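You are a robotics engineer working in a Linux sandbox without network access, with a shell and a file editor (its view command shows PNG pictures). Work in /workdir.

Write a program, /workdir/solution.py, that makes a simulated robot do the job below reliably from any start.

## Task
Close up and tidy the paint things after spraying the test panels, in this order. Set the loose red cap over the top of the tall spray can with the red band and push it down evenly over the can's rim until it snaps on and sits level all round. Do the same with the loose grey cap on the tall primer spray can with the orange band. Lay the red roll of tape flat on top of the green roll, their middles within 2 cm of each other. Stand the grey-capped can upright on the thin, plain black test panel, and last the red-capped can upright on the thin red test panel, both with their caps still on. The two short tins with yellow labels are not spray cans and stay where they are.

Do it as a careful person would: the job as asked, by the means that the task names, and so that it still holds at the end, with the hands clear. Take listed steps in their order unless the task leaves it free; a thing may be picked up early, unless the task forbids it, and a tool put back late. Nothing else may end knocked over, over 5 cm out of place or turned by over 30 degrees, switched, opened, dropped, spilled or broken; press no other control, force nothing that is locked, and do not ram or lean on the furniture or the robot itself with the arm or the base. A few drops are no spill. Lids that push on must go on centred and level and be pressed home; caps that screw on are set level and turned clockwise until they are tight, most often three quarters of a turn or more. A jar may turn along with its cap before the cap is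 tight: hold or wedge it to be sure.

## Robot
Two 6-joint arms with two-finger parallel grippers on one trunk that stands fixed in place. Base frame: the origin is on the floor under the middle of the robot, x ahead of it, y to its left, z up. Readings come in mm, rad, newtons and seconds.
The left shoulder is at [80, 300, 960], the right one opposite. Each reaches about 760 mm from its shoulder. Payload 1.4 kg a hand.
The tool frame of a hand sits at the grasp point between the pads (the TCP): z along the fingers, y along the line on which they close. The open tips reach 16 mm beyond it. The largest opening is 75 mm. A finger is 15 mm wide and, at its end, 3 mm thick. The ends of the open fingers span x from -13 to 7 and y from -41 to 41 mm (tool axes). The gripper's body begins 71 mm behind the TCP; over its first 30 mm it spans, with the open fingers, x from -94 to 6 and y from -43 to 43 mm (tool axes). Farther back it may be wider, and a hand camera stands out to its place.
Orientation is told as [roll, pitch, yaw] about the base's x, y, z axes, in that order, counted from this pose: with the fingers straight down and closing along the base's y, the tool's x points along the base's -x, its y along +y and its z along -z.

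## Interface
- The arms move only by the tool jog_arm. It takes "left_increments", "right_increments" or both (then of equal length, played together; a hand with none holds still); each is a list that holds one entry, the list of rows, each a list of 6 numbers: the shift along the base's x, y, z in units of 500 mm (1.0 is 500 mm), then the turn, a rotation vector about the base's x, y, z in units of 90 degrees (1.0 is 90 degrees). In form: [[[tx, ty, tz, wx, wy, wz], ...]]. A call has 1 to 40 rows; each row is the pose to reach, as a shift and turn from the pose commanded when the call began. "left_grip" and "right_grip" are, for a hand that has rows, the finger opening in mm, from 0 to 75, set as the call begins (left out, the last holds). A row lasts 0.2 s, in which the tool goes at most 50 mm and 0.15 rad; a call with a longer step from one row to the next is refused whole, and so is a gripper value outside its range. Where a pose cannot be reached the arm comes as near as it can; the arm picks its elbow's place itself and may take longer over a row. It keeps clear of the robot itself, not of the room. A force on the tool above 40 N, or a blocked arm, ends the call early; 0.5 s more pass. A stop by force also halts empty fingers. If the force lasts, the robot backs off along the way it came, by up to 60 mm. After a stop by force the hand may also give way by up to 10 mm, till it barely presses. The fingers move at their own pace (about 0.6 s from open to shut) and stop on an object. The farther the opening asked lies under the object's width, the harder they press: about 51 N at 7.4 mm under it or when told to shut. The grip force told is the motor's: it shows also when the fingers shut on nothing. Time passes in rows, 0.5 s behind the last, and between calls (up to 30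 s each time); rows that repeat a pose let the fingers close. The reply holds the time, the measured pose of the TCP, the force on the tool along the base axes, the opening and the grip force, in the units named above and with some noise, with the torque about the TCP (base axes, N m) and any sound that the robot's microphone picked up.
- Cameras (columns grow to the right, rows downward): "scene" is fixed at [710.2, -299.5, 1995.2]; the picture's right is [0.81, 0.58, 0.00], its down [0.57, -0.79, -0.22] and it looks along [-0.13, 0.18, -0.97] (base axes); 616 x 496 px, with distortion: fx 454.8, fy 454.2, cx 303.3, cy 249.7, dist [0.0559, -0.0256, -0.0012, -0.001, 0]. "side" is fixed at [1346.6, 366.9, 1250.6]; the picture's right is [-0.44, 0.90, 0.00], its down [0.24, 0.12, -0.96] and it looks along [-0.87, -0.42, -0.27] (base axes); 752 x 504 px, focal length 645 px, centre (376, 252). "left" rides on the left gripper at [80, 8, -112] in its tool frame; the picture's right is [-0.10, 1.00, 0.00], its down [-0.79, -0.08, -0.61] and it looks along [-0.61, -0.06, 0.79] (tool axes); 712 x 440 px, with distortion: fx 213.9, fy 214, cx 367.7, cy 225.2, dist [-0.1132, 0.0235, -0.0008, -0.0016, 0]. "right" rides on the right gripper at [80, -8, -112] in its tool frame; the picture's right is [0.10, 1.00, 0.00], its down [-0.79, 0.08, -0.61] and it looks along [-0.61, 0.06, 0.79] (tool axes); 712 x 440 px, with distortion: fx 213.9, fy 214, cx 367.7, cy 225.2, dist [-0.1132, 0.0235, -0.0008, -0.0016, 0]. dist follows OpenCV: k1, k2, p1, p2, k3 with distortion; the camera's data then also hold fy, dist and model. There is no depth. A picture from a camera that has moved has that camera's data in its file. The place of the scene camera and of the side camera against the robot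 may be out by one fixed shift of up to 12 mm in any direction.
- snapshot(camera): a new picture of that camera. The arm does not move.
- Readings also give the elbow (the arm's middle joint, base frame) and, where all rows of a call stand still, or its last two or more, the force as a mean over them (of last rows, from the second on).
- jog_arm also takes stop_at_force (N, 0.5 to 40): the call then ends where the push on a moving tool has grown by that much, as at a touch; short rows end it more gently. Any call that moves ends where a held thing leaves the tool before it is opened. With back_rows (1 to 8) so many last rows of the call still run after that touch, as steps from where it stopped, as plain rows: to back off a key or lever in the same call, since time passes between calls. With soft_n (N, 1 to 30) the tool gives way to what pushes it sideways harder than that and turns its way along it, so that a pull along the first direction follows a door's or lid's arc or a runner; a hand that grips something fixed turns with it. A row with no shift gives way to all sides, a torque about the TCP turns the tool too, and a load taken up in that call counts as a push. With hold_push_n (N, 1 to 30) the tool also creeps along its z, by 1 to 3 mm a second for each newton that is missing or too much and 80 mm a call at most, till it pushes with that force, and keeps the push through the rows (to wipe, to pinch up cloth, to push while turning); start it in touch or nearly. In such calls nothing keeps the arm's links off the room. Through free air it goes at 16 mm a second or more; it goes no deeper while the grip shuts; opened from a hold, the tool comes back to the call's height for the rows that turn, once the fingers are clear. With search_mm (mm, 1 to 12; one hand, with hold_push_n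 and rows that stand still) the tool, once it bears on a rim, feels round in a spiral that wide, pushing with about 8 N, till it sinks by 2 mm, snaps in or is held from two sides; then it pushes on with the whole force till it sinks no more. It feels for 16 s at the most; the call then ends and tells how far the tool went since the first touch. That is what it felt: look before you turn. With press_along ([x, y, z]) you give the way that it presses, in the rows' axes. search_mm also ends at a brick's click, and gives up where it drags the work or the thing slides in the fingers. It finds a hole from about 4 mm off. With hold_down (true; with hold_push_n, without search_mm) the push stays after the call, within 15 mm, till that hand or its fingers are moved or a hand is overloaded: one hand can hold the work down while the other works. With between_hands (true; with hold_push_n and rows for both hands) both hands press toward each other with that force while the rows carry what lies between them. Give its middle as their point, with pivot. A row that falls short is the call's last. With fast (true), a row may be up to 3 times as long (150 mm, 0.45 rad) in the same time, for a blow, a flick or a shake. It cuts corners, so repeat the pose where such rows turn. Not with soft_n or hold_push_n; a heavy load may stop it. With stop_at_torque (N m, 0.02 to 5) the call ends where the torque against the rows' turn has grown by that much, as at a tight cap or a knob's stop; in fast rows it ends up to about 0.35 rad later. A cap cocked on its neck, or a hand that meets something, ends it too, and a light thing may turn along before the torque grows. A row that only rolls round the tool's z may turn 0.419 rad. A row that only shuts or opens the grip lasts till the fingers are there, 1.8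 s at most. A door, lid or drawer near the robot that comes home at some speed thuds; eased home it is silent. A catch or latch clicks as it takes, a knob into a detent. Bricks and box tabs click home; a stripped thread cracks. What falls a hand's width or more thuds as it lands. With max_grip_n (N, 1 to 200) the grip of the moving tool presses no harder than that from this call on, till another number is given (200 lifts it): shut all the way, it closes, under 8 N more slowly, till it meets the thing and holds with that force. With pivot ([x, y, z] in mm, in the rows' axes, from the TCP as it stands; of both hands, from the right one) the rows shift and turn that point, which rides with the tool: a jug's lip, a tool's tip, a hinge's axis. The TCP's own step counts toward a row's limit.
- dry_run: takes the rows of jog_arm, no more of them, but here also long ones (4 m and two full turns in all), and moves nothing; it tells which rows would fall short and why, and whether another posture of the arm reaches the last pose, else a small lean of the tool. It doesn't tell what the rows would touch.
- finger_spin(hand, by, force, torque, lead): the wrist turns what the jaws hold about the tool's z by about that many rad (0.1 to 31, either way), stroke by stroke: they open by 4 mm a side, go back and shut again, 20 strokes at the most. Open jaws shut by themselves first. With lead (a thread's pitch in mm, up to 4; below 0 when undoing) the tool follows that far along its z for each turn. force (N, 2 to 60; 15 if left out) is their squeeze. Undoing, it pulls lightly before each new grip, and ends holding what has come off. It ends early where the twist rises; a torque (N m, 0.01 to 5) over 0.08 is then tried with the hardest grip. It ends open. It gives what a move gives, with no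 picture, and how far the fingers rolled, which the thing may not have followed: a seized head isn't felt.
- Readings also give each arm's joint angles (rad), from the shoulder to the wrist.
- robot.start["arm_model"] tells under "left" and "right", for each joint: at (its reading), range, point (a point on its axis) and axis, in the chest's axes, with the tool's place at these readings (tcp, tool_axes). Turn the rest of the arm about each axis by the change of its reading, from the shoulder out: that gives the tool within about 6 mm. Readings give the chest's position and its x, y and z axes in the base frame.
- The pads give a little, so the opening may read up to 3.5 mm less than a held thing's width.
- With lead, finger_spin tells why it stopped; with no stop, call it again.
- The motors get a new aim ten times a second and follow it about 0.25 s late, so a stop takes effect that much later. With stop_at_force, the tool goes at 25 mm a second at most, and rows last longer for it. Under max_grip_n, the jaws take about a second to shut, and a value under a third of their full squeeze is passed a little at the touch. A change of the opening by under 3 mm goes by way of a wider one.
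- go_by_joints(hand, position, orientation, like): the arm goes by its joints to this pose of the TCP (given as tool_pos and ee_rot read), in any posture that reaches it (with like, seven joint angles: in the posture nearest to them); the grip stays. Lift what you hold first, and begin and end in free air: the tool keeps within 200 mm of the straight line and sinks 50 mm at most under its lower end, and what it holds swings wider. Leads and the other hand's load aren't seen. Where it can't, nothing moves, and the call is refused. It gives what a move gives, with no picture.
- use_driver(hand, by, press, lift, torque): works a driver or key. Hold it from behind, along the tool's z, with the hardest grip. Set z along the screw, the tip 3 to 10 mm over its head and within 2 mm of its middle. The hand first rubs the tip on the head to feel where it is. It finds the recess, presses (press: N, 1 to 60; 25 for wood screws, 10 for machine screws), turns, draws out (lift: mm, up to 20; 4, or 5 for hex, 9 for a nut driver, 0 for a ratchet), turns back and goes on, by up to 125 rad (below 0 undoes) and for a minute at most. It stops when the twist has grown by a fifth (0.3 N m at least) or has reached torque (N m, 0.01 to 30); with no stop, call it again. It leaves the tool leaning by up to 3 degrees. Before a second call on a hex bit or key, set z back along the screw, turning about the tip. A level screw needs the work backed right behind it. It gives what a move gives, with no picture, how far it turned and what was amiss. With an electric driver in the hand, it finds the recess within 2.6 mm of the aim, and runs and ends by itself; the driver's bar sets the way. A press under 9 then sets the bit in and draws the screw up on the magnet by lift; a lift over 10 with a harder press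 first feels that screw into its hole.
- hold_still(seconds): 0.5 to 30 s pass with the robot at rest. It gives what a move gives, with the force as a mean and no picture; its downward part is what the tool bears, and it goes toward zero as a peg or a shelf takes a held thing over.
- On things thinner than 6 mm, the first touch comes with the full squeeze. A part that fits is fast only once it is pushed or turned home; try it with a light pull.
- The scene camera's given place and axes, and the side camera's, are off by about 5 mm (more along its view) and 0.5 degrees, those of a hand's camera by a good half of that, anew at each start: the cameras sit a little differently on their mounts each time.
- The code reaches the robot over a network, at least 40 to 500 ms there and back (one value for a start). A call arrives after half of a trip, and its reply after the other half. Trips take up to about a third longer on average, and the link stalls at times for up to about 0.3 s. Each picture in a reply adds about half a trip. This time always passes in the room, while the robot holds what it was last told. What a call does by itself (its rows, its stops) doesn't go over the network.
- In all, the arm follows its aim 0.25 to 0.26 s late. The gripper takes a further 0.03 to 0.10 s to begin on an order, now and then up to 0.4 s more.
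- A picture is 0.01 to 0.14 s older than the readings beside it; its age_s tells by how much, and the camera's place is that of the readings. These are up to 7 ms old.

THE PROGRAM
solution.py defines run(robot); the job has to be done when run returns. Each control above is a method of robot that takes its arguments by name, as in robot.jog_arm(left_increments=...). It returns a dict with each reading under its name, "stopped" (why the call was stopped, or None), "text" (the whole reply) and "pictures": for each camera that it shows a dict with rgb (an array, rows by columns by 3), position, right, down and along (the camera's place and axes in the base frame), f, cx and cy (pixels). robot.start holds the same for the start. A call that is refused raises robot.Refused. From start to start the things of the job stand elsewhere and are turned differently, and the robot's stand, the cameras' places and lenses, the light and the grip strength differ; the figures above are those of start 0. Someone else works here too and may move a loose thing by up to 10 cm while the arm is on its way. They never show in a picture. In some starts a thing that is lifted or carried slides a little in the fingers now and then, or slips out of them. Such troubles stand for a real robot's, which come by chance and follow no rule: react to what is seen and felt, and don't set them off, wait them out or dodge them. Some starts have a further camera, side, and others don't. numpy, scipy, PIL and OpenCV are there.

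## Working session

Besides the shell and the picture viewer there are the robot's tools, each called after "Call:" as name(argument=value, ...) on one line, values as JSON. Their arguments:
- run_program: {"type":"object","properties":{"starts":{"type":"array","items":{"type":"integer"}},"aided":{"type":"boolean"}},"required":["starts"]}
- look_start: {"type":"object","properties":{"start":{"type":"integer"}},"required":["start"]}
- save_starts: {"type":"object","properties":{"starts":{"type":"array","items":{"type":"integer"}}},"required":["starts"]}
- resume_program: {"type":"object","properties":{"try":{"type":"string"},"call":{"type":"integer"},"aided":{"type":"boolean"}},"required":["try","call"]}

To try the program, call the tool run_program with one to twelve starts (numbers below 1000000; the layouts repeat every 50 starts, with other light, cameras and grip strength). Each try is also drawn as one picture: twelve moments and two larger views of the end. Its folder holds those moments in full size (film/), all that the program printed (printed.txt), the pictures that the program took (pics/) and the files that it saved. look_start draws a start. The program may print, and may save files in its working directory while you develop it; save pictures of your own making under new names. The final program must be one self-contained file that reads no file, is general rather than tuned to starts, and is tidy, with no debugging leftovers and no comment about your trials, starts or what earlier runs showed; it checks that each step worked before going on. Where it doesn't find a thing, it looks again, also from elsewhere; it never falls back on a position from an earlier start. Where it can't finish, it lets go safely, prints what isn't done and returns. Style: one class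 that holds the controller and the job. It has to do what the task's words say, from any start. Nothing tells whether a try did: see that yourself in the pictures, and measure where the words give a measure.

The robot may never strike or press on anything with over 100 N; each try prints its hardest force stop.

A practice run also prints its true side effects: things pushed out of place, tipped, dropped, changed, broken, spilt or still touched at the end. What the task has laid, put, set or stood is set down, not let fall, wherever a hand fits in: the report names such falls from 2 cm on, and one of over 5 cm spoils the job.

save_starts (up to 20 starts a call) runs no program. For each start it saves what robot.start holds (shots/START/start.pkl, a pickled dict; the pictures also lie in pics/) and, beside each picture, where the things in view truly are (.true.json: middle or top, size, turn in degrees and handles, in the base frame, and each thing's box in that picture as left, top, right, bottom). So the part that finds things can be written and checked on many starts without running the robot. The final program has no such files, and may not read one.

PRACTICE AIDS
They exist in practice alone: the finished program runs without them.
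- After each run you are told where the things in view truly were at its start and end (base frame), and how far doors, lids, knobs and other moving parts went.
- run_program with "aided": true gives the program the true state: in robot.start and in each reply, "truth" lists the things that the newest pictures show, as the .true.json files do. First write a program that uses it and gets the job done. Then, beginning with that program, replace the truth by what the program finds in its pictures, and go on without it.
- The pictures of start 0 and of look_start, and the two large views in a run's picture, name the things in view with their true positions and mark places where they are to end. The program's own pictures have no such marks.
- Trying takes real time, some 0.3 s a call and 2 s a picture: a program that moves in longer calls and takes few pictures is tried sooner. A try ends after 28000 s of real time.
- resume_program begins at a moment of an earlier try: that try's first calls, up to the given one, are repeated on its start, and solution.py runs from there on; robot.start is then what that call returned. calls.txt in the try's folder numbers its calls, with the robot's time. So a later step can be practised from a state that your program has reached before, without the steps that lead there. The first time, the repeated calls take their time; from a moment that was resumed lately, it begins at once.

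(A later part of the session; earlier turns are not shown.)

```bash
cd /workdir && cat src/c_move.py dev/wrap.py
```

```text
    def survey(self):
        """Park both arms and map everything from the scene camera and both hands."""
        for arm in self.arms.values():
            self.park(arm)
        views = [self.picture(camera) for camera in ("scene", *HANDS)]
        for thing in self.things.values():
            if not thing.known and "tin" not in thing.name:
                self.search(thing, views, under=self.things.get(thing.name + "'s tin"))

    def look(self, arm, focus=None):
        """Update the map from the hand's camera. A setback if focus is not where it was."""
        view = self.picture(arm.name)
        if arm.held:
            self.check_grip(arm, view)
        eye = self.eye(view)[:3, 3]
        if focus:
            self.loosen(focus.slots[:2], 1.5)
        lost = False
        for thing in sorted(self.standing(), key=lambda thing: (
                thing is not focus) * norm(self.place(thing) - eye))[:6]:
            fit = self.track(view, thing)
            lost |= thing is focus and not (fit and fit.good)
        if lost:
            focus.known = self.search(focus, [view], around=self.place(focus))
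            raise Setback(f"the {focus.name} is not where it was")
        return view

    def check_grip(self, arm, view):
        """Measure how the held thing sits in the fingers."""
        thing, tool = arm.held, inv(arm.mount)
        guess = tool @ thing.grip
        doubt = spread(tool, (5, 1, 5), (1, 4, 1), guess[:3, 3] - tool[:3, 3])
        fit = locate(view, thing.shape, guess, doubt, view.hand)
        if fit and fit.edges > 0.4:
            thing.grip = arm.mount @ fit.frame
        return fit

    # ------------------------------------------------------------ moving

    def play(self, arm, aims, **options):
        """Send the arm through these aims of its joints."""
        rows, last = [], arm.aim
        for aim in aims:
            step = offset(forward(arm, aim), forward(arm, last))
            count = int(max(norm(step[:3]) / 45, norm(step[3:]) / 0.135)) + 1
            rows += [last + (aim - last) * (k + 1) / count for k in range(count)]
            last = aim
        for first in range(0, len(rows), 40):
            origin, part = forward(arm, arm.aim), rows[first:first + 40]
            steps = [(offset(forward(arm, aim), origin) / np.repeat([500, 90 * DEG], 3)).tolist()
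                     for aim in part]
            reply = self.robot.jog_arm(**{arm.name + "_increments": [steps]}, **options)
            self.readings.update(reply)
            self.read_joints(arm)
            arm.aim = part[-1]
            if reply["stopped"]:
                arm.aim, arm.drift = arm.joints, np.zeros(6)
                raise Setback(f"the {arm.name} arm was stopped: {reply['stopped']}")
        return reply

    def follow(self, arm, stations, stride=35, load=None):
        """Move the tool along straight lines, allowing for the joints' friction and the load."""
        joints, aims = arm.joints, []
        trim = arm.aim - joints - FRICTION * arm.drift - lean(arm, joints, arm.load)
        arm.load = arm.load if load is None else load
        for goal in in_steps([self.tool(arm), *stations], stride):
            onward = self.joints_for(arm, goal, joints, 0.03)[0]
            arm.drift, joints = (arm.drift + (onward - joints) / 0.002).clip(-1, 1), onward
            aims.append(joints + trim + FRICTION * arm.drift + lean(arm, joints, arm.load))
        self.play(arm, aims)
        return joints - arm.joints

    def is_at(self, arm, goal, tolerance):
        miss = offset(goal, self.tool(arm))
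        return (abs(miss[:3] @ goal[:3, 1]) < tolerance and norm(miss[:3]) < 1.7 * tolerance
                and norm(miss[3:]) < (0.5 + 0.5 * tolerance) * DEG)

    def settle(self, arm, goal, tolerance, stride=20):
        for _ in range(4):
            if self.is_at(arm, goal, tolerance):
                break
            self.follow(arm, [goal], stride)

    def home_in(self, arm, focus, goal, tolerance):
        """Look and move by turns until the tool is at goal(), which hangs on the map."""
        for _ in range(5):
            self.settle(arm, goal(), 0.7 * tolerance)
            self.look(arm, focus)
            if self.is_at(arm, goal(), tolerance):
                return
        if not self.is_at(arm, goal(), 2.5 * tolerance):
            raise Setback(f"the {arm.name} hand cannot be lined up with the {focus.name}")

    def set_jaws(self, arm, opening):
        self.play(arm, [arm.aim] * 4, **{arm.name + "_grip": opening})

    # ------------------------------------------------------------ planning

    def room(self, arm, tools, load, but, seed=None):
        """Least free space along these poses of the tool; negative where they are out of reach."""
        joints, least = arm.joints if seed is None else seed, 40.0
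        balls = np.array([(x, side * y, z, r) for x, y, z, r in FINGER_BALLS + BODY_BALLS
                          for side in (1, -1)], float)
        high = np.arange(len(balls)) >= 2 * len(FINGER_BALLS)
        if load is not None:
            shape, grip = load
            rims = [(np.cos(a) * shape.radius, np.sin(a) * shape.radius, z)
                    for a in np.arange(12) * 30 * DEG for z in (0, shape.height)]
            balls = np.vstack([balls, np.c_[carry(grip, rims), np.zeros(len(rims))]])
        things = self.standing(*but)
        spots = np.array([self.place(thing, thing.shape.height) for thing in things])
        radii = np.array([thing.shape.radius for thing in things])
        for tool in tools:
            joints, miss = self.joints_for(arm, tool, joints, 0.12)
            if miss > 1:
                return min(least, -50 - miss)
            points = chain(arm, joints)[1]
            forearm = np.linspace(points[2], points[3], 7)
            centres = np.vstack([carry(tool, balls[:, :3]), forearm, points[4]])
            sizes = np.r_[balls[:, 3], [38] * 8]
            wide = norm(centres[:, None, :2] - spots[:, :2], axis=2) - radii
            over = centres[:, None, 2] - spots[:, 2]
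            gaps = np.hypot(wide.clip(0), over.clip(0)) + np.maximum(wide, over).clip(None, 0)
            least = min(least, (gaps.min(1) - sizes).min(),
                        (centres[:, 2] - sizes)[:len(high)][high].min() - TABLE)
        return least

    def bearing(self, arm, place):
        return np.arctan2(place[1] - arm.points[0, 1], place[0] - arm.points[0, 0])

    def best_heading(self, arm, grip, place, stand_offs, load, but):
        """The heading that leaves the hand most room at a place and on the way in, with its merit."""
        options = []
        for aside in (0, -8, 8, -16, 16, -24, 24, -32, 32, -42, 42, -54, 54):
            heading = self.bearing(arm, place) + aside * DEG
            tool = tool_for(grip, place, heading)
            room = self.room(arm, [backed(tool, *off) for off in stand_offs], load, but, arm.zero)
            options.append((min(room, 25) - 0.12 * abs(aside), heading))
            if room >= 25 or (aside == 0 and room < -70):
                break
        return max(options)

    def plan(self, thing, style, target, but):
        """Choose the hand, the pitch and the heading with which to pick a thing for its target."""
        options = []
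        for arm in self.arms.values():
            for rank, pitch in enumerate(style.pitches):
                grip = style.grip(pitch * DEG)
                there, _ = self.best_heading(arm, grip, target, style.leaving, (thing.shape, grip), but)
                if there < -50:
                    continue
                here, heading = self.best_heading(arm, grip, self.place(thing), style.coming, None, but[:1] + [
                    other for other in self.standing() if norm(self.place(other)[:2] - self.place(thing)[:2]) < 30])
                far = norm(self.place(thing) - arm.points[0]) + norm(target - arm.points[0])
                options.append((min(here, there) - rank - far / 100, arm, grip, heading, here, there, pitch))
                if min(here, there) >= 22:
                    break
        merit, arm, grip, heading, *self.why = max(options, key=lambda option: option[0], default=[-99] * 4)
        if merit < -40:
            raise Setback(f"there is no room or reach to move the {thing.name}")
        return arm, grip, heading

    def travel(self, arm, goal, but=()):
        """Go to a pose by the shortest of some detours that keeps clear of the mapped things."""
        def detour(tool, back, height):
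            inward = np.r_[arm.points[0, :2] - tool[:2, 3], 0]
            place = tool[:3, 3] + inward * min(back, max(0, norm(inward) - 330)) / norm(inward)
            return pose(tool[:3, :3], [*place[:2], max(height, place[2])])

        start = self.tool(arm)
        load = (arm.held.shape, arm.held.grip) if arm.held else None
        wanted = min(25, min(self.room(arm, [end], load, but) for end in (start, goal)) - 2)
        low, high = sorted((start[2, 3], goal[2, 3]))
        ways = [[goal]]
        for height, back in product((high, high + 35, high + 75, high + 120, high + 180), (0, 60, 130, 220)):
            over = [detour(start, back, height), detour(goal, back, height)]
            ways.append(over + [goal])
            if back:
                ways.append([detour(start, 0, height), *over, detour(goal, 0, height), goal])
                ways.append([detour(start, back, low), *over, goal])
        ways.sort(key=lambda way: sum(norm((b - a)[:3, 3]) for a, b in zip([start] + way, way)))
        best = -np.inf, None
        for way in ways:
            room = self.room(arm, in_steps([start, *way], 40), load, but)
            if room > best[0]:
                best = room, way
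            if room >= wanted:
                break
        self.why = wanted, best[0], len(best[1])
        if best[0] < min(0, wanted - 5):
            raise Setback(f"the {arm.name} arm has no free way")
        self.follow(arm, best[1])

    def park(self, arm):
        side = np.sign(arm.points[0, 1])
        goal = pose(facing(-8 * DEG * side, 42 * DEG), (350, 260 * side, 1090))
        if arm.mount is None:
            self.follow(arm, [backed(self.tool(arm), 15, 105), goal])
        elif not self.is_at(arm, goal, 15):
            self.travel(arm, goal)
        self.play(arm, [arm.aim])

    # ------------------------------------------------------------ handling

    def pick(self, thing, style, target, but):
        """Grip a thing so that it can go to target, and lift it. Gives the arm that holds it."""
        arm, grip, heading = self.plan(thing, style, target, but)
        for other in self.arms.values():
            if other is not arm:
                self.park(other)

        def at(stand_off):
            return lambda: backed(tool_for(grip, self.place(thing), heading), *stand_off)

        self.travel(arm, at(style.coming[0])())
        self.look(arm, thing)
        for stand_off, tolerance in zip(style.coming[1:], (3, 1.5, 2)):
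            self.home_in(arm, thing, at(stand_off), tolerance)
        self.set_jaws(arm, 0)
        if abs(self.width(arm) - 2 * thing.shape.radius + 1) > 4:
            self.set_jaws(arm, 75)
            raise Setback(f"the fingers missed the {thing.name}")
        thing.grip, arm.held = inv(self.tool(arm)) @ self.stand(thing), thing
        self.look(arm)
        lag = self.follow(arm, [backed(self.tool(arm), 0, style.lift)], 15, style.weight)
        if style.weight:
            unit = lean(arm, arm.joints, 1.0)
            arm.load += lag @ unit / (unit @ unit)
        self.look(arm)
        return arm

    def bring(self, arm, style, base, level):
        """Carry the held thing over base and lower it until it is just short of that level."""
        thing = arm.held
        _, heading = self.best_heading(arm, thing.grip, self.place(base, level), style.leaving,
                                       (thing.shape, thing.grip), [base])

        def at(stand_off):
            return lambda: backed(tool_for(thing.grip, self.place(base, level), heading), *stand_off)

        self.travel(arm, at(style.leaving[0])())
        self.look(arm, base if base.shape.round else None)
        for stand_off, tolerance in zip(style.leaving[1:], (3, 1.5, 1.2)):
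            self.home_in(arm, base if base.shape.round else None, at(stand_off), tolerance)
        self.follow(arm, [at((0, -2))()], 5)

    def release(self, arm, style, level):
        thing, tool = arm.held, self.tool(arm)
        if arm.load:
            self.follow(arm, [tool], load=0.0)
        self.put_on_map(thing, (self.tool(arm) @ thing.grip)[:3, 3], 3)
        thing.level, thing.grip, arm.held = level, None, None
        self.set_jaws(arm, 75)
        self.follow(arm, [backed(self.tool(arm), *off) for off in style.coming[2:0:-1]], 20)

    def press(self, arm, force):
        """Push straight down and let up again, leaning each soft joint by its share of the force."""
        rising = list(np.arange(2, force + 1, 2))
        unit, rest = lean(arm, arm.joints, -1.0), arm.aim
        reply = self.play(arm, [rest + unit * push for push in rising + rising[::-1] + [0]])
        return "snap" in reply["text"]

    # ------------------------------------------------------------ steps

    def close_can(self, colour, band):
        cap, can = self.things[colour + " cap"], self.things[colour + " can"]
        arm = self.holder(cap) or self.pick(cap, CAP_STYLE, self.place(can, SEAT), [can])
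        self.bring(arm, CAP_STYLE, can, SEAT)
        if not any(self.press(arm, force) for force in (16, 20, 24)):
            raise Setback(f"the {cap.name} has not snapped on")
        self.release(arm, CAP_STYLE, SEAT)
        cap.known, can.shape = False, round_shape(CAPPED, band=band, own=colour)
        self.look(arm, can)

    def stack(self, name, base_name, style):
        thing, base = self.things[name], self.things[base_name]
        level = base.shape.height
        arm = self.holder(thing) or self.pick(thing, style, self.place(base, level), [base, thing])
        self.bring(arm, style, base, level)
        self.release(arm, style, level)
        self.look(arm, thing)

    def holder(self, thing):
        return next((arm for arm in self.arms.values() if arm.held is thing), None)

    def run(self):
        self.survey()
        for step, *details in ((self.close_can, "red", "red"), (self.close_can, "grey", "orange"),
                               (self.stack, "red tape", "green tape", TAPE_STYLE),
                               (self.stack, "grey can", "black panel", CAN_STYLE),
                               (self.stack, "red can", "red panel", CAN_STYLE)):
            for _ in range(3):
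                try:
                    step(*details)
                    break
                except Setback as why:
                    print(why)
                    if "not where" not in str(why) or not all(t.known for t in self.things.values() if "cap" not in t.name):
                        return
        for arm in self.arms.values():
            self.park(arm)


CAP_STYLE = SimpleNamespace(grip=cap_grip, pitches=(25, 20, 15, 11, 7, 3), weight=0.0, lift=35,
                            coming=[(100, 60), (60, 35), (28, 12), (0, 0)],
                            leaving=[(80, 55), (0, 48), (0, 22), (0, 9)])
TAPE_STYLE = SimpleNamespace(grip=tape_grip, pitches=(65, 57, 50, 43, 36, 30), weight=0.0, lift=35,
                             coming=[(35, 100), (15, 55), (4, 24), (0, 0)],
                             leaving=[(20, 50), (0, 25), (0, 10)])
CAN_STYLE = SimpleNamespace(grip=can_grip, pitches=(18, 14, 10, 6, 2), weight=CAN_WEIGHT, lift=30,
                            coming=[(130, 40), (75, 15), (35, 0), (0, 0)],
                            leaving=[(0, 45), (0, 25), (0, 10)])


def run(robot):
    PaintJob(robot).run()


# ---- development only
import pickle as _pk, time as _time, builtins as _bi, traceback as _tb
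np.set_printoptions(precision=1,suppress=True,linewidth=220)
class _Proxy:
    def __init__(s,r,log): s.r=r; s.start=r.start; s.Refused=r.Refused; s.log=log; s.calls=[('start',{},r.start)]; s.truth=r.start.get('truth'); s.t=0; s.npic=0
    def __getattr__(s,n):
        def f(**k):
            rep=getattr(s.r,n)(**k); s.calls.append((n,k,rep)); s.t=rep.get('t',s.t)
            if n=='snapshot': s.truth=rep.get('truth'); s.npic+=1
            else:
                x=[l for l in rep['text'].split('\n') if not l.startswith(('left','right','chest','t:'))]
                if x: s.log('   TEXT',x)
            return rep
        return f
_KIND={'cap':'lid','can':'spray can','tape':'insulating tape','panel':'paint test panel','tin':'small wax polish tin'}
def _dev(robot,out='log.txt',save=True):
    fo=open(out,'w')
    def log(*a): _bi.print('%3d %5.0f'%(len(px.calls)-1,px.t),*a,file=fo); fo.flush()
    px=_Proxy(robot,log); j=PaintJob(px); depth=[0]; frames=[]
    global print
    print=lambda *a:(log('SAY',*a),_bi.print(int(px.t),*a))
    def true(t,p):
        c=[o for o in px.truth or [] if o['name']==_KIND[t.name.split()[-1]]]
        if not c: return None
        o=min(c,key=lambda o:norm(np.array(o['centre'])-p)); return o if norm(np.array(o['centre'])[:2]-p[:2])<60 else None
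    def wrap(n,post):
        f=getattr(j,n)
        def g(*a,**k):
            if n=='search': depth[0]+=1
            try: r=f(*a,**k)
            finally:
                if n=='search': depth[0]-=1
            post(r,*a,**k); return r
        setattr(j,n,g)
    def p_pic(v,c):
        frames.append(dict(call=len(px.calls)-1,fits=[]))
        if v.arm: log('PIC',c,'tool',j.tool(v.arm)[:3,3],'pitch %.1f'%(-np.arcsin(j.tool(v.arm)[2,2])/DEG),'dq',j.state[v.slots[:6]]/DEG,'w',j.width(v.arm))
    def p_track(fit,v,t):
        if fit and not depth[0]:
            o=true(t,j.place(t,t.shape.height/2)); frames[-1]['fits'].append((t.name,t.shape.height,fit.frame,fit.good))
            log('     %-14s %s e%.2f c%.2f s%.1f h%.1f'%(t.name,'ok' if fit.good else '--',fit.edges,fit.colour,fit.surprise,fit.share),'err',None if o is None else (j.place(t)[:2]-o['centre'][:2]), '' if o is None or o['tilt']<1 else 'TILT %s'%o['tilt'])
    def p_grip(fit,arm,v):
        t=arm.held; P=j.tool(arm)@t.grip; hh={'cap':25.75,'can':89.5,'tape':9.5}[t.name.split()[-1]]; c=carry(P,[0,0,hh]); o=true(t,c)
        if fit: frames[-1]['fits'].append((t.name,t.shape.height,fit.frame,True))
        log('     HELD',t.name,'e%.2f c%.2f s%.1f h%.1f'%(fit.edges,fit.colour,fit.surprise,fit.share) if fit else None,'grip',carry(t.grip,[0,0,hh]),t.grip[:3,2]/DEG,'tilt',P[:2,2]/DEG,'err',None if o is None else (c-o['centre'],o['tilt']),'load %.2f'%arm.load)
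    def p_search(r,t,views,**k):
        o=true(t,j.place(t,t.shape.height/2)); log('SEARCH',t.name,r,'%.2f'%getattr(j,'most',0),j.place(t),None if o is None else j.place(t)[:2]-o['centre'][:2])
    def p_follow(r,arm,st,*a,**k):
        e=offset(j.tool(arm),st[-1]); log('  move',arm.name[0],len(st),st[-1][:3,3],'miss',e[:3],e[3:]/DEG)
    wrap('picture',p_pic); wrap('track',p_track); wrap('check_grip',p_grip); wrap('search',p_search); wrap('follow',p_follow)
    wrap('plan',lambda r,t,*a:log('PLAN',t.name,r[0].name,'aside %.0f'%((r[2]-j.bearing(r[0],j.place(t)))/DEG),np.array(getattr(j,'why',0))))
    wrap('travel',lambda r,*a,**k:log('TRAVEL',np.array(getattr(j,'why',0))))
    wrap('press',lambda r,arm,f:log('PRESS',f,r,j.tool(arm)[:3,3]))
    wrap('set_jaws',lambda r,arm,o:log('JAWS',o,j.width(arm),j.tool(arm)[:3,3]))
    t0=_time.process_time()
    try: j.run()
    except Exception: log(_tb.format_exc()); raise
    finally:
        log('END cpu',_time.process_time()-t0,'pics',px.npic); fo.close()
        if save:
            for n,k,r in px.calls:
                for p in r.get('pictures',{}).values(): p['rgb']=cv2.imencode('.png',np.ascontiguousarray(p['rgb']))[1]
            _pk.dump((px.calls,frames),open('log.pkl','wb'))
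def run(robot): _dev(robot)
```

Call:
run_program(starts=[0,2], aided=true)

```text
start 0: the program ran to its end; ended at 88 s after 48 calls; force stops 0; side effects: spray paint/cap is still touched; picture: runs/011_start0/film.png
truly, at the start (base frame, mm): spray can middle [714.0, 69.0, 939.0], turned 106.0 degrees; spray can middle [597.0, -19.0, 939.0], turned -171.0 degrees; insulating tape middle [533.0, -380.0, 859.0], turned 70.0 degrees; insulating tape middle [543.0, -201.0, 859.0], turned -98.0 degrees; paint test panel middle [653.0, -497.0, 852.0], turned -28.0 degrees; paint test panel middle [668.0, 305.0, 852.0], turned 6.0 degrees; small wax polish tin middle [670.0, -220.0, 886.0], turned -90.0 degrees; small wax polish tin middle [670.0, 200.0, 886.0], turned -90.0 degrees; lid middle [670.0, -220.0, 948.0], turned -90.0 degrees; lid middle [670.0, 200.0, 948.0], turned -90.0 degrees; calibration tile middle [770.0, 390.0, 854.0], turned -88.0 degrees; read button middle [785.0, 492.0, 919.0], slid to -0.0 (shut 0.0, open 3.0); gloss meter middle [785.0, 520.0, 883.0], turned -90.0 degrees
truly, at the end (base frame, mm): spray can middle [714.0, 69.0, 939.0], turned 106.0 degrees; spray can middle [597.0, -19.0, 939.0], turned -171.0 degrees; insulating tape middle [533.0, -380.0, 859.0], turned 70.0 degrees; insulating tape middle [543.0, -201.0, 859.0], turned -98.0 degrees; paint test panel middle [653.0, -497.0, 852.0], turned -28.0 degrees; paint test panel middle [668.0, 305.0, 852.0], turned 6.0 degrees; lid middle [11.0, 74.0, 980.0], turned 179.0 degrees; lid middle [670.0, -220.0, 948.0], turned -90.0 degrees; small wax polish tin middle [670.0, -220.0, 886.0], turned -90.0 degrees
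truly, parts that move: read button slides from 0 (shut) to 3 (open) mm: -0 at the start, -0 to -0 on the way, -0 at the end; clear button slides from 0 (shut) to 3 (open) mm: -0 at the start, -0 to -0 on the way, -0 at the end
87 the left hand cannot be lined up with the red can

start 2: the program ran to its end; ended at 267 s after 214 calls; force stops 0; side effects: spray paint is still touched; picture: runs/011_start2/film.png
truly, at the start (base frame, mm): spray can middle [624.0, 134.0, 939.0], turned 127.0 degrees; spray can middle [613.0, -36.0, 939.0], turned -103.0 degrees; insulating tape middle [487.0, -339.0, 859.0], turned -8.0 degrees; insulating tape middle [446.0, -160.0, 859.0], turned -5.0 degrees; paint test panel middle [635.0, -323.0, 852.0], turned -166.0 degrees; paint test panel middle [575.0, 368.0, 852.0], turned 176.0 degrees; small wax polish tin middle [620.0, 250.0, 886.0], turned -90.0 degrees; lid middle [620.0, 250.0, 948.0], turned -90.0 degrees; small wax polish tin middle [620.0, -170.0, 886.0], turned -90.0 degrees; lid middle [620.0, -170.0, 948.0], turned -90.0 degrees; calibration tile middle [720.0, 440.0, 854.0], turned -88.0 degrees; read button middle [735.0, 542.0, 919.0], slid to -0.0 (shut 0.0, open 3.0); gloss meter middle [735.0, 570.0, 883.0], turned -90.0 degrees; orange polishing pad middle [826.0, -296.0, 969.0], turned -90.0 degrees; yellow backing plate middle [826.0, -296.0, 985.0], turned to 0.0 degrees (shut 0.0, open 360.0)
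truly, at the end (base frame, mm): spray can middle [576.0, 369.0, 944.0], turned 148.0 degrees; spray can middle [639.0, -324.0, 944.0], turned -123.0 degrees; insulating tape middle [445.0, -155.0, 878.0], turned 16.0 degrees; insulating tape middle [446.0, -160.0, 859.0], turned -5.0 degrees; paint test panel middle [635.0, -323.0, 852.0], turned -166.0 degrees; paint test panel middle [576.0, 367.0, 852.0], turned 176.0 degrees; lid middle [576.0, 369.0, 1028.0], turned -79.0 degrees; small wax polish tin middle [620.0, 250.0, 886.0], turned -90.0 degrees; calibration tile middle [720.0, 440.0, 854.0], turned -88.0 degrees; read button middle [735.0, 542.0, 919.0], slid to -0.0 (shut 0.0, open 3.0); gloss meter middle [735.0, 570.0, 883.0], turned -90.0 degrees; lid middle [639.0, -324.0, 1028.0], turned -95.0 degrees; small wax polish tin middle [620.0, -170.0, 886.0], turned -90.0 degrees; black finishing pad middle [735.0, 710.0, 861.0], turned -90.0 degrees; clear button middle [888.0, 607.0, 924.0], slid to -0.0 (shut 0.0, open 3.0); emergency stop middle [952.0, 553.0, 945.0], slid to 0.0 (shut 0.0, open 6.0)
truly, parts that move: read button slides from 0 (shut) to 3 (open) mm: -0 at the start, -0 to -0 on the way, -0 at the end; yellow backing plate turns from 0 (shut) to 360 (open) degrees: 0 at the start, 0 to 0 on the way, 0 at the end; clear button slides from 0 (shut) to 3 (open) mm: -0 at the start, -0 to -0 on the way, -0 at the end; emergency stop slides from 0 (shut) to 6 (open) mm: 0 at the start, 0 to 0 on the way, 0 at the end
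266 the left arm was stopped: stopped in row 1 (left hand): the arm was blocked; the commanded pose is now the measured one
```

```bash
cd /workdir && cat runs/011_start0/log.txt | cut -c1-190
```

```text
  1     4   move l 2 [ 350.  260. 1090.] miss [-0.5 -0.7 -0.2] [-0.2  0.1  0.1]
  3     8   move r 2 [ 350. -260. 1090.] miss [-1.2  1.   0.3] [ 0.1 -0.1 -0. ]
  6     9 PIC left tool [ 349.5  259.3 1089.7] pitch 42.1 dq [0. 0. 0. 0. 0. 0.] w 74.9
  7     9 PIC right tool [ 348.9 -259.  1090.2] pitch 41.9 dq [0. 0. 0. 0. 0. 0.] w 75.0
  7     9 SEARCH red cap True 1.25 [661.7 199.5 922. ] [-8.3 -0.5]
  7     9 SEARCH green tape True 1.08 [ 533.7 -199.8  850. ] [-9.3  1.2]
  7     9 SEARCH red tape True 1.43 [ 524.4 -378.9  850. ] [-8.6  1.1]
  7     9 SEARCH red panel True 1.30 [661.1 307.4 850. ] [-6.9  2.4]
  7     9 SEARCH red can False 0.15 [  0.   0. 850.] None
  7     9 SEARCH grey can True 0.62 [591.2 -16.6 850. ] [-5.8  2.4]
  7     9 SEARCH grey cap True 0.72 [ 666.9 -217.7  922. ] [-3.1  2.3]
  7     9 SEARCH black panel True 1.44 [ 646.5 -495.2  850. ] [-6.5  1.8]
  7     9 PLAN red cap left aside 0 [25. 25. 25.]
  9    44   move l 1 [ 565.   216.6 1010. ] miss [-0.7  0.8 -0.9] [0.1 0.4 0.1]
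  9    44 TRAVEL [25. 40.  1.]
 10    44 PIC left tool [ 564.4  217.6 1009.7] pitch 25.2 dq [ 0.4 -1.7 -0.1  1.3  1.4 -0.5] w 74.9
 10    44      red cap        ok e0.68 c0.97 s1.4 h1.0 err [-7.3  0.5] 
 10    44      red cap's tin  ok e0.63 c0.70 s1.1 h1.0 err [-7.1  1.1] 
 10    44      red panel      ok e0.79 c0.95 s1.9 h0.8 err [-6.1  1.2] 
 10    44      grey can       ok e0.51 c0.97 s1.2 h1.0 err [-5.4  0.9] 
 11    46   move l 1 [604.9 211.  985. ] miss [-0.8 -0.3  0.1] [ 0.  -0.2 -0.2]
 12    46 PIC left tool [604.  210.9 985.3] pitch 24.8 dq [ 0.4 -1.2  0.1  1.5  1.3 -0.5] w 74.9
 12    46      red cap        ok e0.67 c0.97 s0.8 h1.0 err [-6.   1.9] 
 12    46      red cap's tin  ok e0.68 c0.63 s1.0 h1.0 err [-5.3  0.6] 
 12    46      red panel      ok e0.81 c0.94 s1.2 h0.7 err [-5.4  0.9] 
 12    46      grey can       ok e0.54 c0.97 s1.3 h0.9 err [-4.6  0.6] 
 13    48   move l 1 [636.8 205.5 962. ] miss [ 1.7 -0.2  2.7] [-0.1 -0.4 -0.1]
 14    49   move l 1 [636.8 205.5 962. ] miss [ 0.1  0.5 -0.6] [ 0.  -0.1  0. ]
 15    49 PIC left tool [636.7 206.2 961.4] pitch 25.0 dq [ 0.6 -1.   0.3  1.   1.5 -0.4] w 74.9
 15    49      red cap        ok e0.76 c0.97 s1.2 h0.7 err [-5.3  2.4] 
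 15    49      red cap's tin  ok e0.65 c0.60 s2.0 h1.0 err [-4.4  0.3] 
 15    49      red panel      ok e0.74 c0.93 s1.5 h0.6 err [-4.7  0.9] 
 15    49      grey can       ok e0.62 c0.96 s1.2 h0.7 err [-4.   0.3] 
 16    51   move l 1 [664.7 200.7 950. ] miss [-0.2 -0.8 -0.9] [-0.1  0.2 -0.1]
 17    51 PIC left tool [665.  200.1 950.2] pitch 25.1 dq [ 0.8 -0.8  0.4  0.7  1.6 -0.3] w 74.9
 17    51      red cap        ok e0.74 c0.95 s0.4 h0.7 err [-5.3  0.9] 
 17    51      red cap's tin  ok e0.62 c0.59 s1.0 h1.0 err [-4.   0.1] 
 17    51      red panel      ok e0.64 c0.91 s0.8 h0.6 err [-4.1  0.8] 
 17    51      grey can       ok e0.65 c0.95 s1.2 h0.5 err [-3.7  0.1] 
 18    54 JAWS 0 64.1 [665.5 199.6 948.9]
 19    54 PIC left tool [665.4 199.9 949.3] pitch 25.0 dq [ 0.9 -0.6  0.5  0.3  1.7 -0.3] w 64.1
 19    54      HELD red cap e0.55 c0.94 s0.9 h0.9 grip [ 1.9  0.1 -0.1] [-51.9  -0.5 -24.2] tilt [-0.2 -0.5] err (array([-5.5,  0.2, -0.3]), 0) load 0.00
 19    54      red cap's tin  ok e0.62 c0.60 s0.8 h1.0 err [-3.6  0. ] 
 19    54      red panel      ok e0.62 c0.91 s0.5 h0.6 err [-3.6  0.7] 
 19    54      grey can       ok e0.65 c0.95 s0.8 h0.5 err [-3.5  0.1] 
 20    56   move l 1 [665.5 199.9 984.1] miss [-0.7 -0.4 -7.1] [ 0.1  1.  -0.1]
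 21    56 PIC left tool [664.4 199.2 976.9] pitch 26.0 dq [ 0.9 -0.5  0.5  0.1  1.7 -0.3] w 64.1
 21    56      HELD red cap e0.63 c0.94 s0.5 h0.8 grip [ 0.3 -0.   1.3] [-52.1  -0.3 -23.8] tilt [ 1.4 -0.5] err (array([-3.6, -1. ,  1.1]), 1) load 0.00
 21    56      red cap's tin  ok e0.61 c0.41 s1.1 h0.7 err [-3.5 -0. ] 
 21    56      red panel      ok e0.76 c0.88 s0.8 h0.4 err [-3.5  0.7] 
 21    56      grey can       ok e0.66 c0.94 s0.9 h0.4 err [-3.5  0.1] 
 22    63   move l 1 [  15.9   79.4 1078.5] miss [ 2.1 -0.9 -1.9] [ 0.1  0.2 -0. ]
 22    63 TRAVEL [25.  30.5  1. ]
 23    63 PIC left tool [  18.2   78.9 1076.9] pitch 24.5 dq [ 0.9 -0.5  0.5  0.2  1.7 -0.3] w 64.0
 23    63      HELD red cap e0.70 c0.95 s0.9 h0.8 grip [ 0.6 -0.   1.3] [-50.7   0.2 -26.7] tilt [1.3 3.1] err (array([-1. ,  3. , -1.2]), 4) load 0.00
 24    65   move l 1 [   0.2    0.8 1071.9] miss [ 7.  40.3  1.9] [-1.6  0.3  0.1]
 25    66   move l 1 [   0.2    0.8 1071.9] miss [ 6.8 38.9  1.2] [-1.4  0.3  0.1]
 26    67   move l 1 [   0.2    0.8 1071.9] miss [ 6.8 38.9  1.3] [-1.4  0.3  0.1]
 27    68   move l 1 [   0.2    0.8 1071.9] miss [ 6.7 38.9  1.4] [-1.4  0.3  0.1]
 28    68 PIC left tool [   7.5   40.  1073.3] pitch 26.3 dq [ 0.9 -0.5  0.5  0.2  1.7 -0.3] w 64.0
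 28    68      HELD red cap e0.64 c0.95 s0.2 h0.8 grip [ 0.4 -0.   1.2] [-50.4   0.2 -27.2] tilt [0.5 2. ] err (array([-0.7,  5.1,  2.4]), 2) load 0.00
 29    69   move l 1 [   0.2    0.8 1071.7] miss [ 6.7 38.9  1.7] [-1.9  0.5  0.1]
 30    70   move l 1 [   0.2    0.8 1071.7] miss [ 6.7 38.9  1.8] [-1.9  0.5  0.1]
 31    71   move l 1 [   0.2    0.8 1071.7] miss [ 6.7 38.8  1.9] [-1.9  0.5  0.1]
 32    72   move l 1 [   0.2    0.8 1071.7] miss [ 6.8 38.9  2.1] [-1.9  0.5  0.1]
 33    72 PIC left tool [   7.3   39.9 1073.8] pitch 26.3 dq [ 0.9 -0.5  0.5  0.2  1.7 -0.3] w 64.0
 33    72      HELD red cap e0.62 c0.95 s0.0 h0.8 grip [ 0.4 -0.1  1.2] [-50.4   0.2 -27.2] tilt [0.5 2. ] err (array([-0.9,  5.1,  2.9]), 2) load 0.00
 34    73   move l 1 [   0.2    0.8 1071.7] miss [ 6.7 38.9  2.3] [-2.   0.5  0.1]
 35    74   move l 1 [   0.2    0.8 1071.7] miss [  6.4  36.9 -29.3] [-1.7  0.5  0. ]
 36    75   move l 1 [   0.2    0.8 1071.7] miss [  6.7  36.9 -29.6] [-1.6  0.5  0.1]
 37    76   move l 1 [   0.2    0.8 1071.7] miss [  7.   36.9 -30.8] [-1.6  0.6  0.1]
 38    76 PIC left tool [   7.8   37.9 1041. ] pitch 26.7 dq [ 0.9 -0.5  0.5  0.2  1.7 -0.3] w 64.0
 38    76      HELD red cap e0.62 c0.94 s0.1 h0.8 grip [ 0.4 -0.1  1.3] [-50.4   0.3 -27.2] tilt [0.6 1.6] err (array([-0.5,  3.9,  2.1]), 1) load 0.00
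 39    78   move l 1 [   0.3    0.9 1071.7] miss [  5.2  46.  -90.1] [-0.1 -0.1 -0.2]
 40    80   move l 1 [   0.3    0.9 1071.7] miss [  14.6   33.3 -126.3] [0.1 0.8 0.3]
 41    81   move l 1 [   0.3    0.9 1071.7] miss [  13.1   33.3 -128. ] [0.5 0.7 0.1]
 42    82   move l 1 [   0.3    0.9 1071.7] miss [  13.1   33.3 -128. ] [0.5 0.7 0.1]
 43    82 PIC left tool [ 13.9  34.  943.6] pitch 28.6 dq [ 0.9 -0.5  0.5  0.2  1.7 -0.3] w 63.8
 43    82      HELD red cap e0.69 c0.95 s0.8 h0.8 grip [ 1.7 -0.1  1.2] [-49.2  -0.2 -29.4] tilt [0.9 2.2] err (array([-4.2,  3.8,  2.5]), 2) load 0.00
 44    85   move l 1 [   0.1    0.1 1072.8] miss [  8.3  78.  -91.4] [-1.6 -1.2 -0.6]
 45    86   move l 1 [   0.1    0.1 1072.8] miss [  8.4  78.1 -90.7] [-1.7 -1.1 -0.5]
 46    87   move l 1 [   0.1    0.1 1072.8] miss [  8.4  78.  -90.6] [-1.7 -1.1 -0.5]
 47    88   move l 1 [   0.1    0.1 1072.8] miss [  8.4  78.  -90.5] [-1.7 -1.1 -0.5]
 48    88 PIC left tool [  8.9  78.5 982.8] pitch 29.4 dq [ 0.9 -0.5  0.5  0.2  1.7 -0.3] w 63.8
 48    88      HELD red cap e0.69 c0.96 s0.3 h0.8 grip [ 1.8 -0.   1.2] [-49.2   0.2 -29.3] tilt [-0.7  1.6] err (array([-2.2,  4.3,  0.6]), 3) load 0.00
 48    88 SAY the left hand cannot be lined up with the red can
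 48    88 END cpu 40.044389921 pics 15
```

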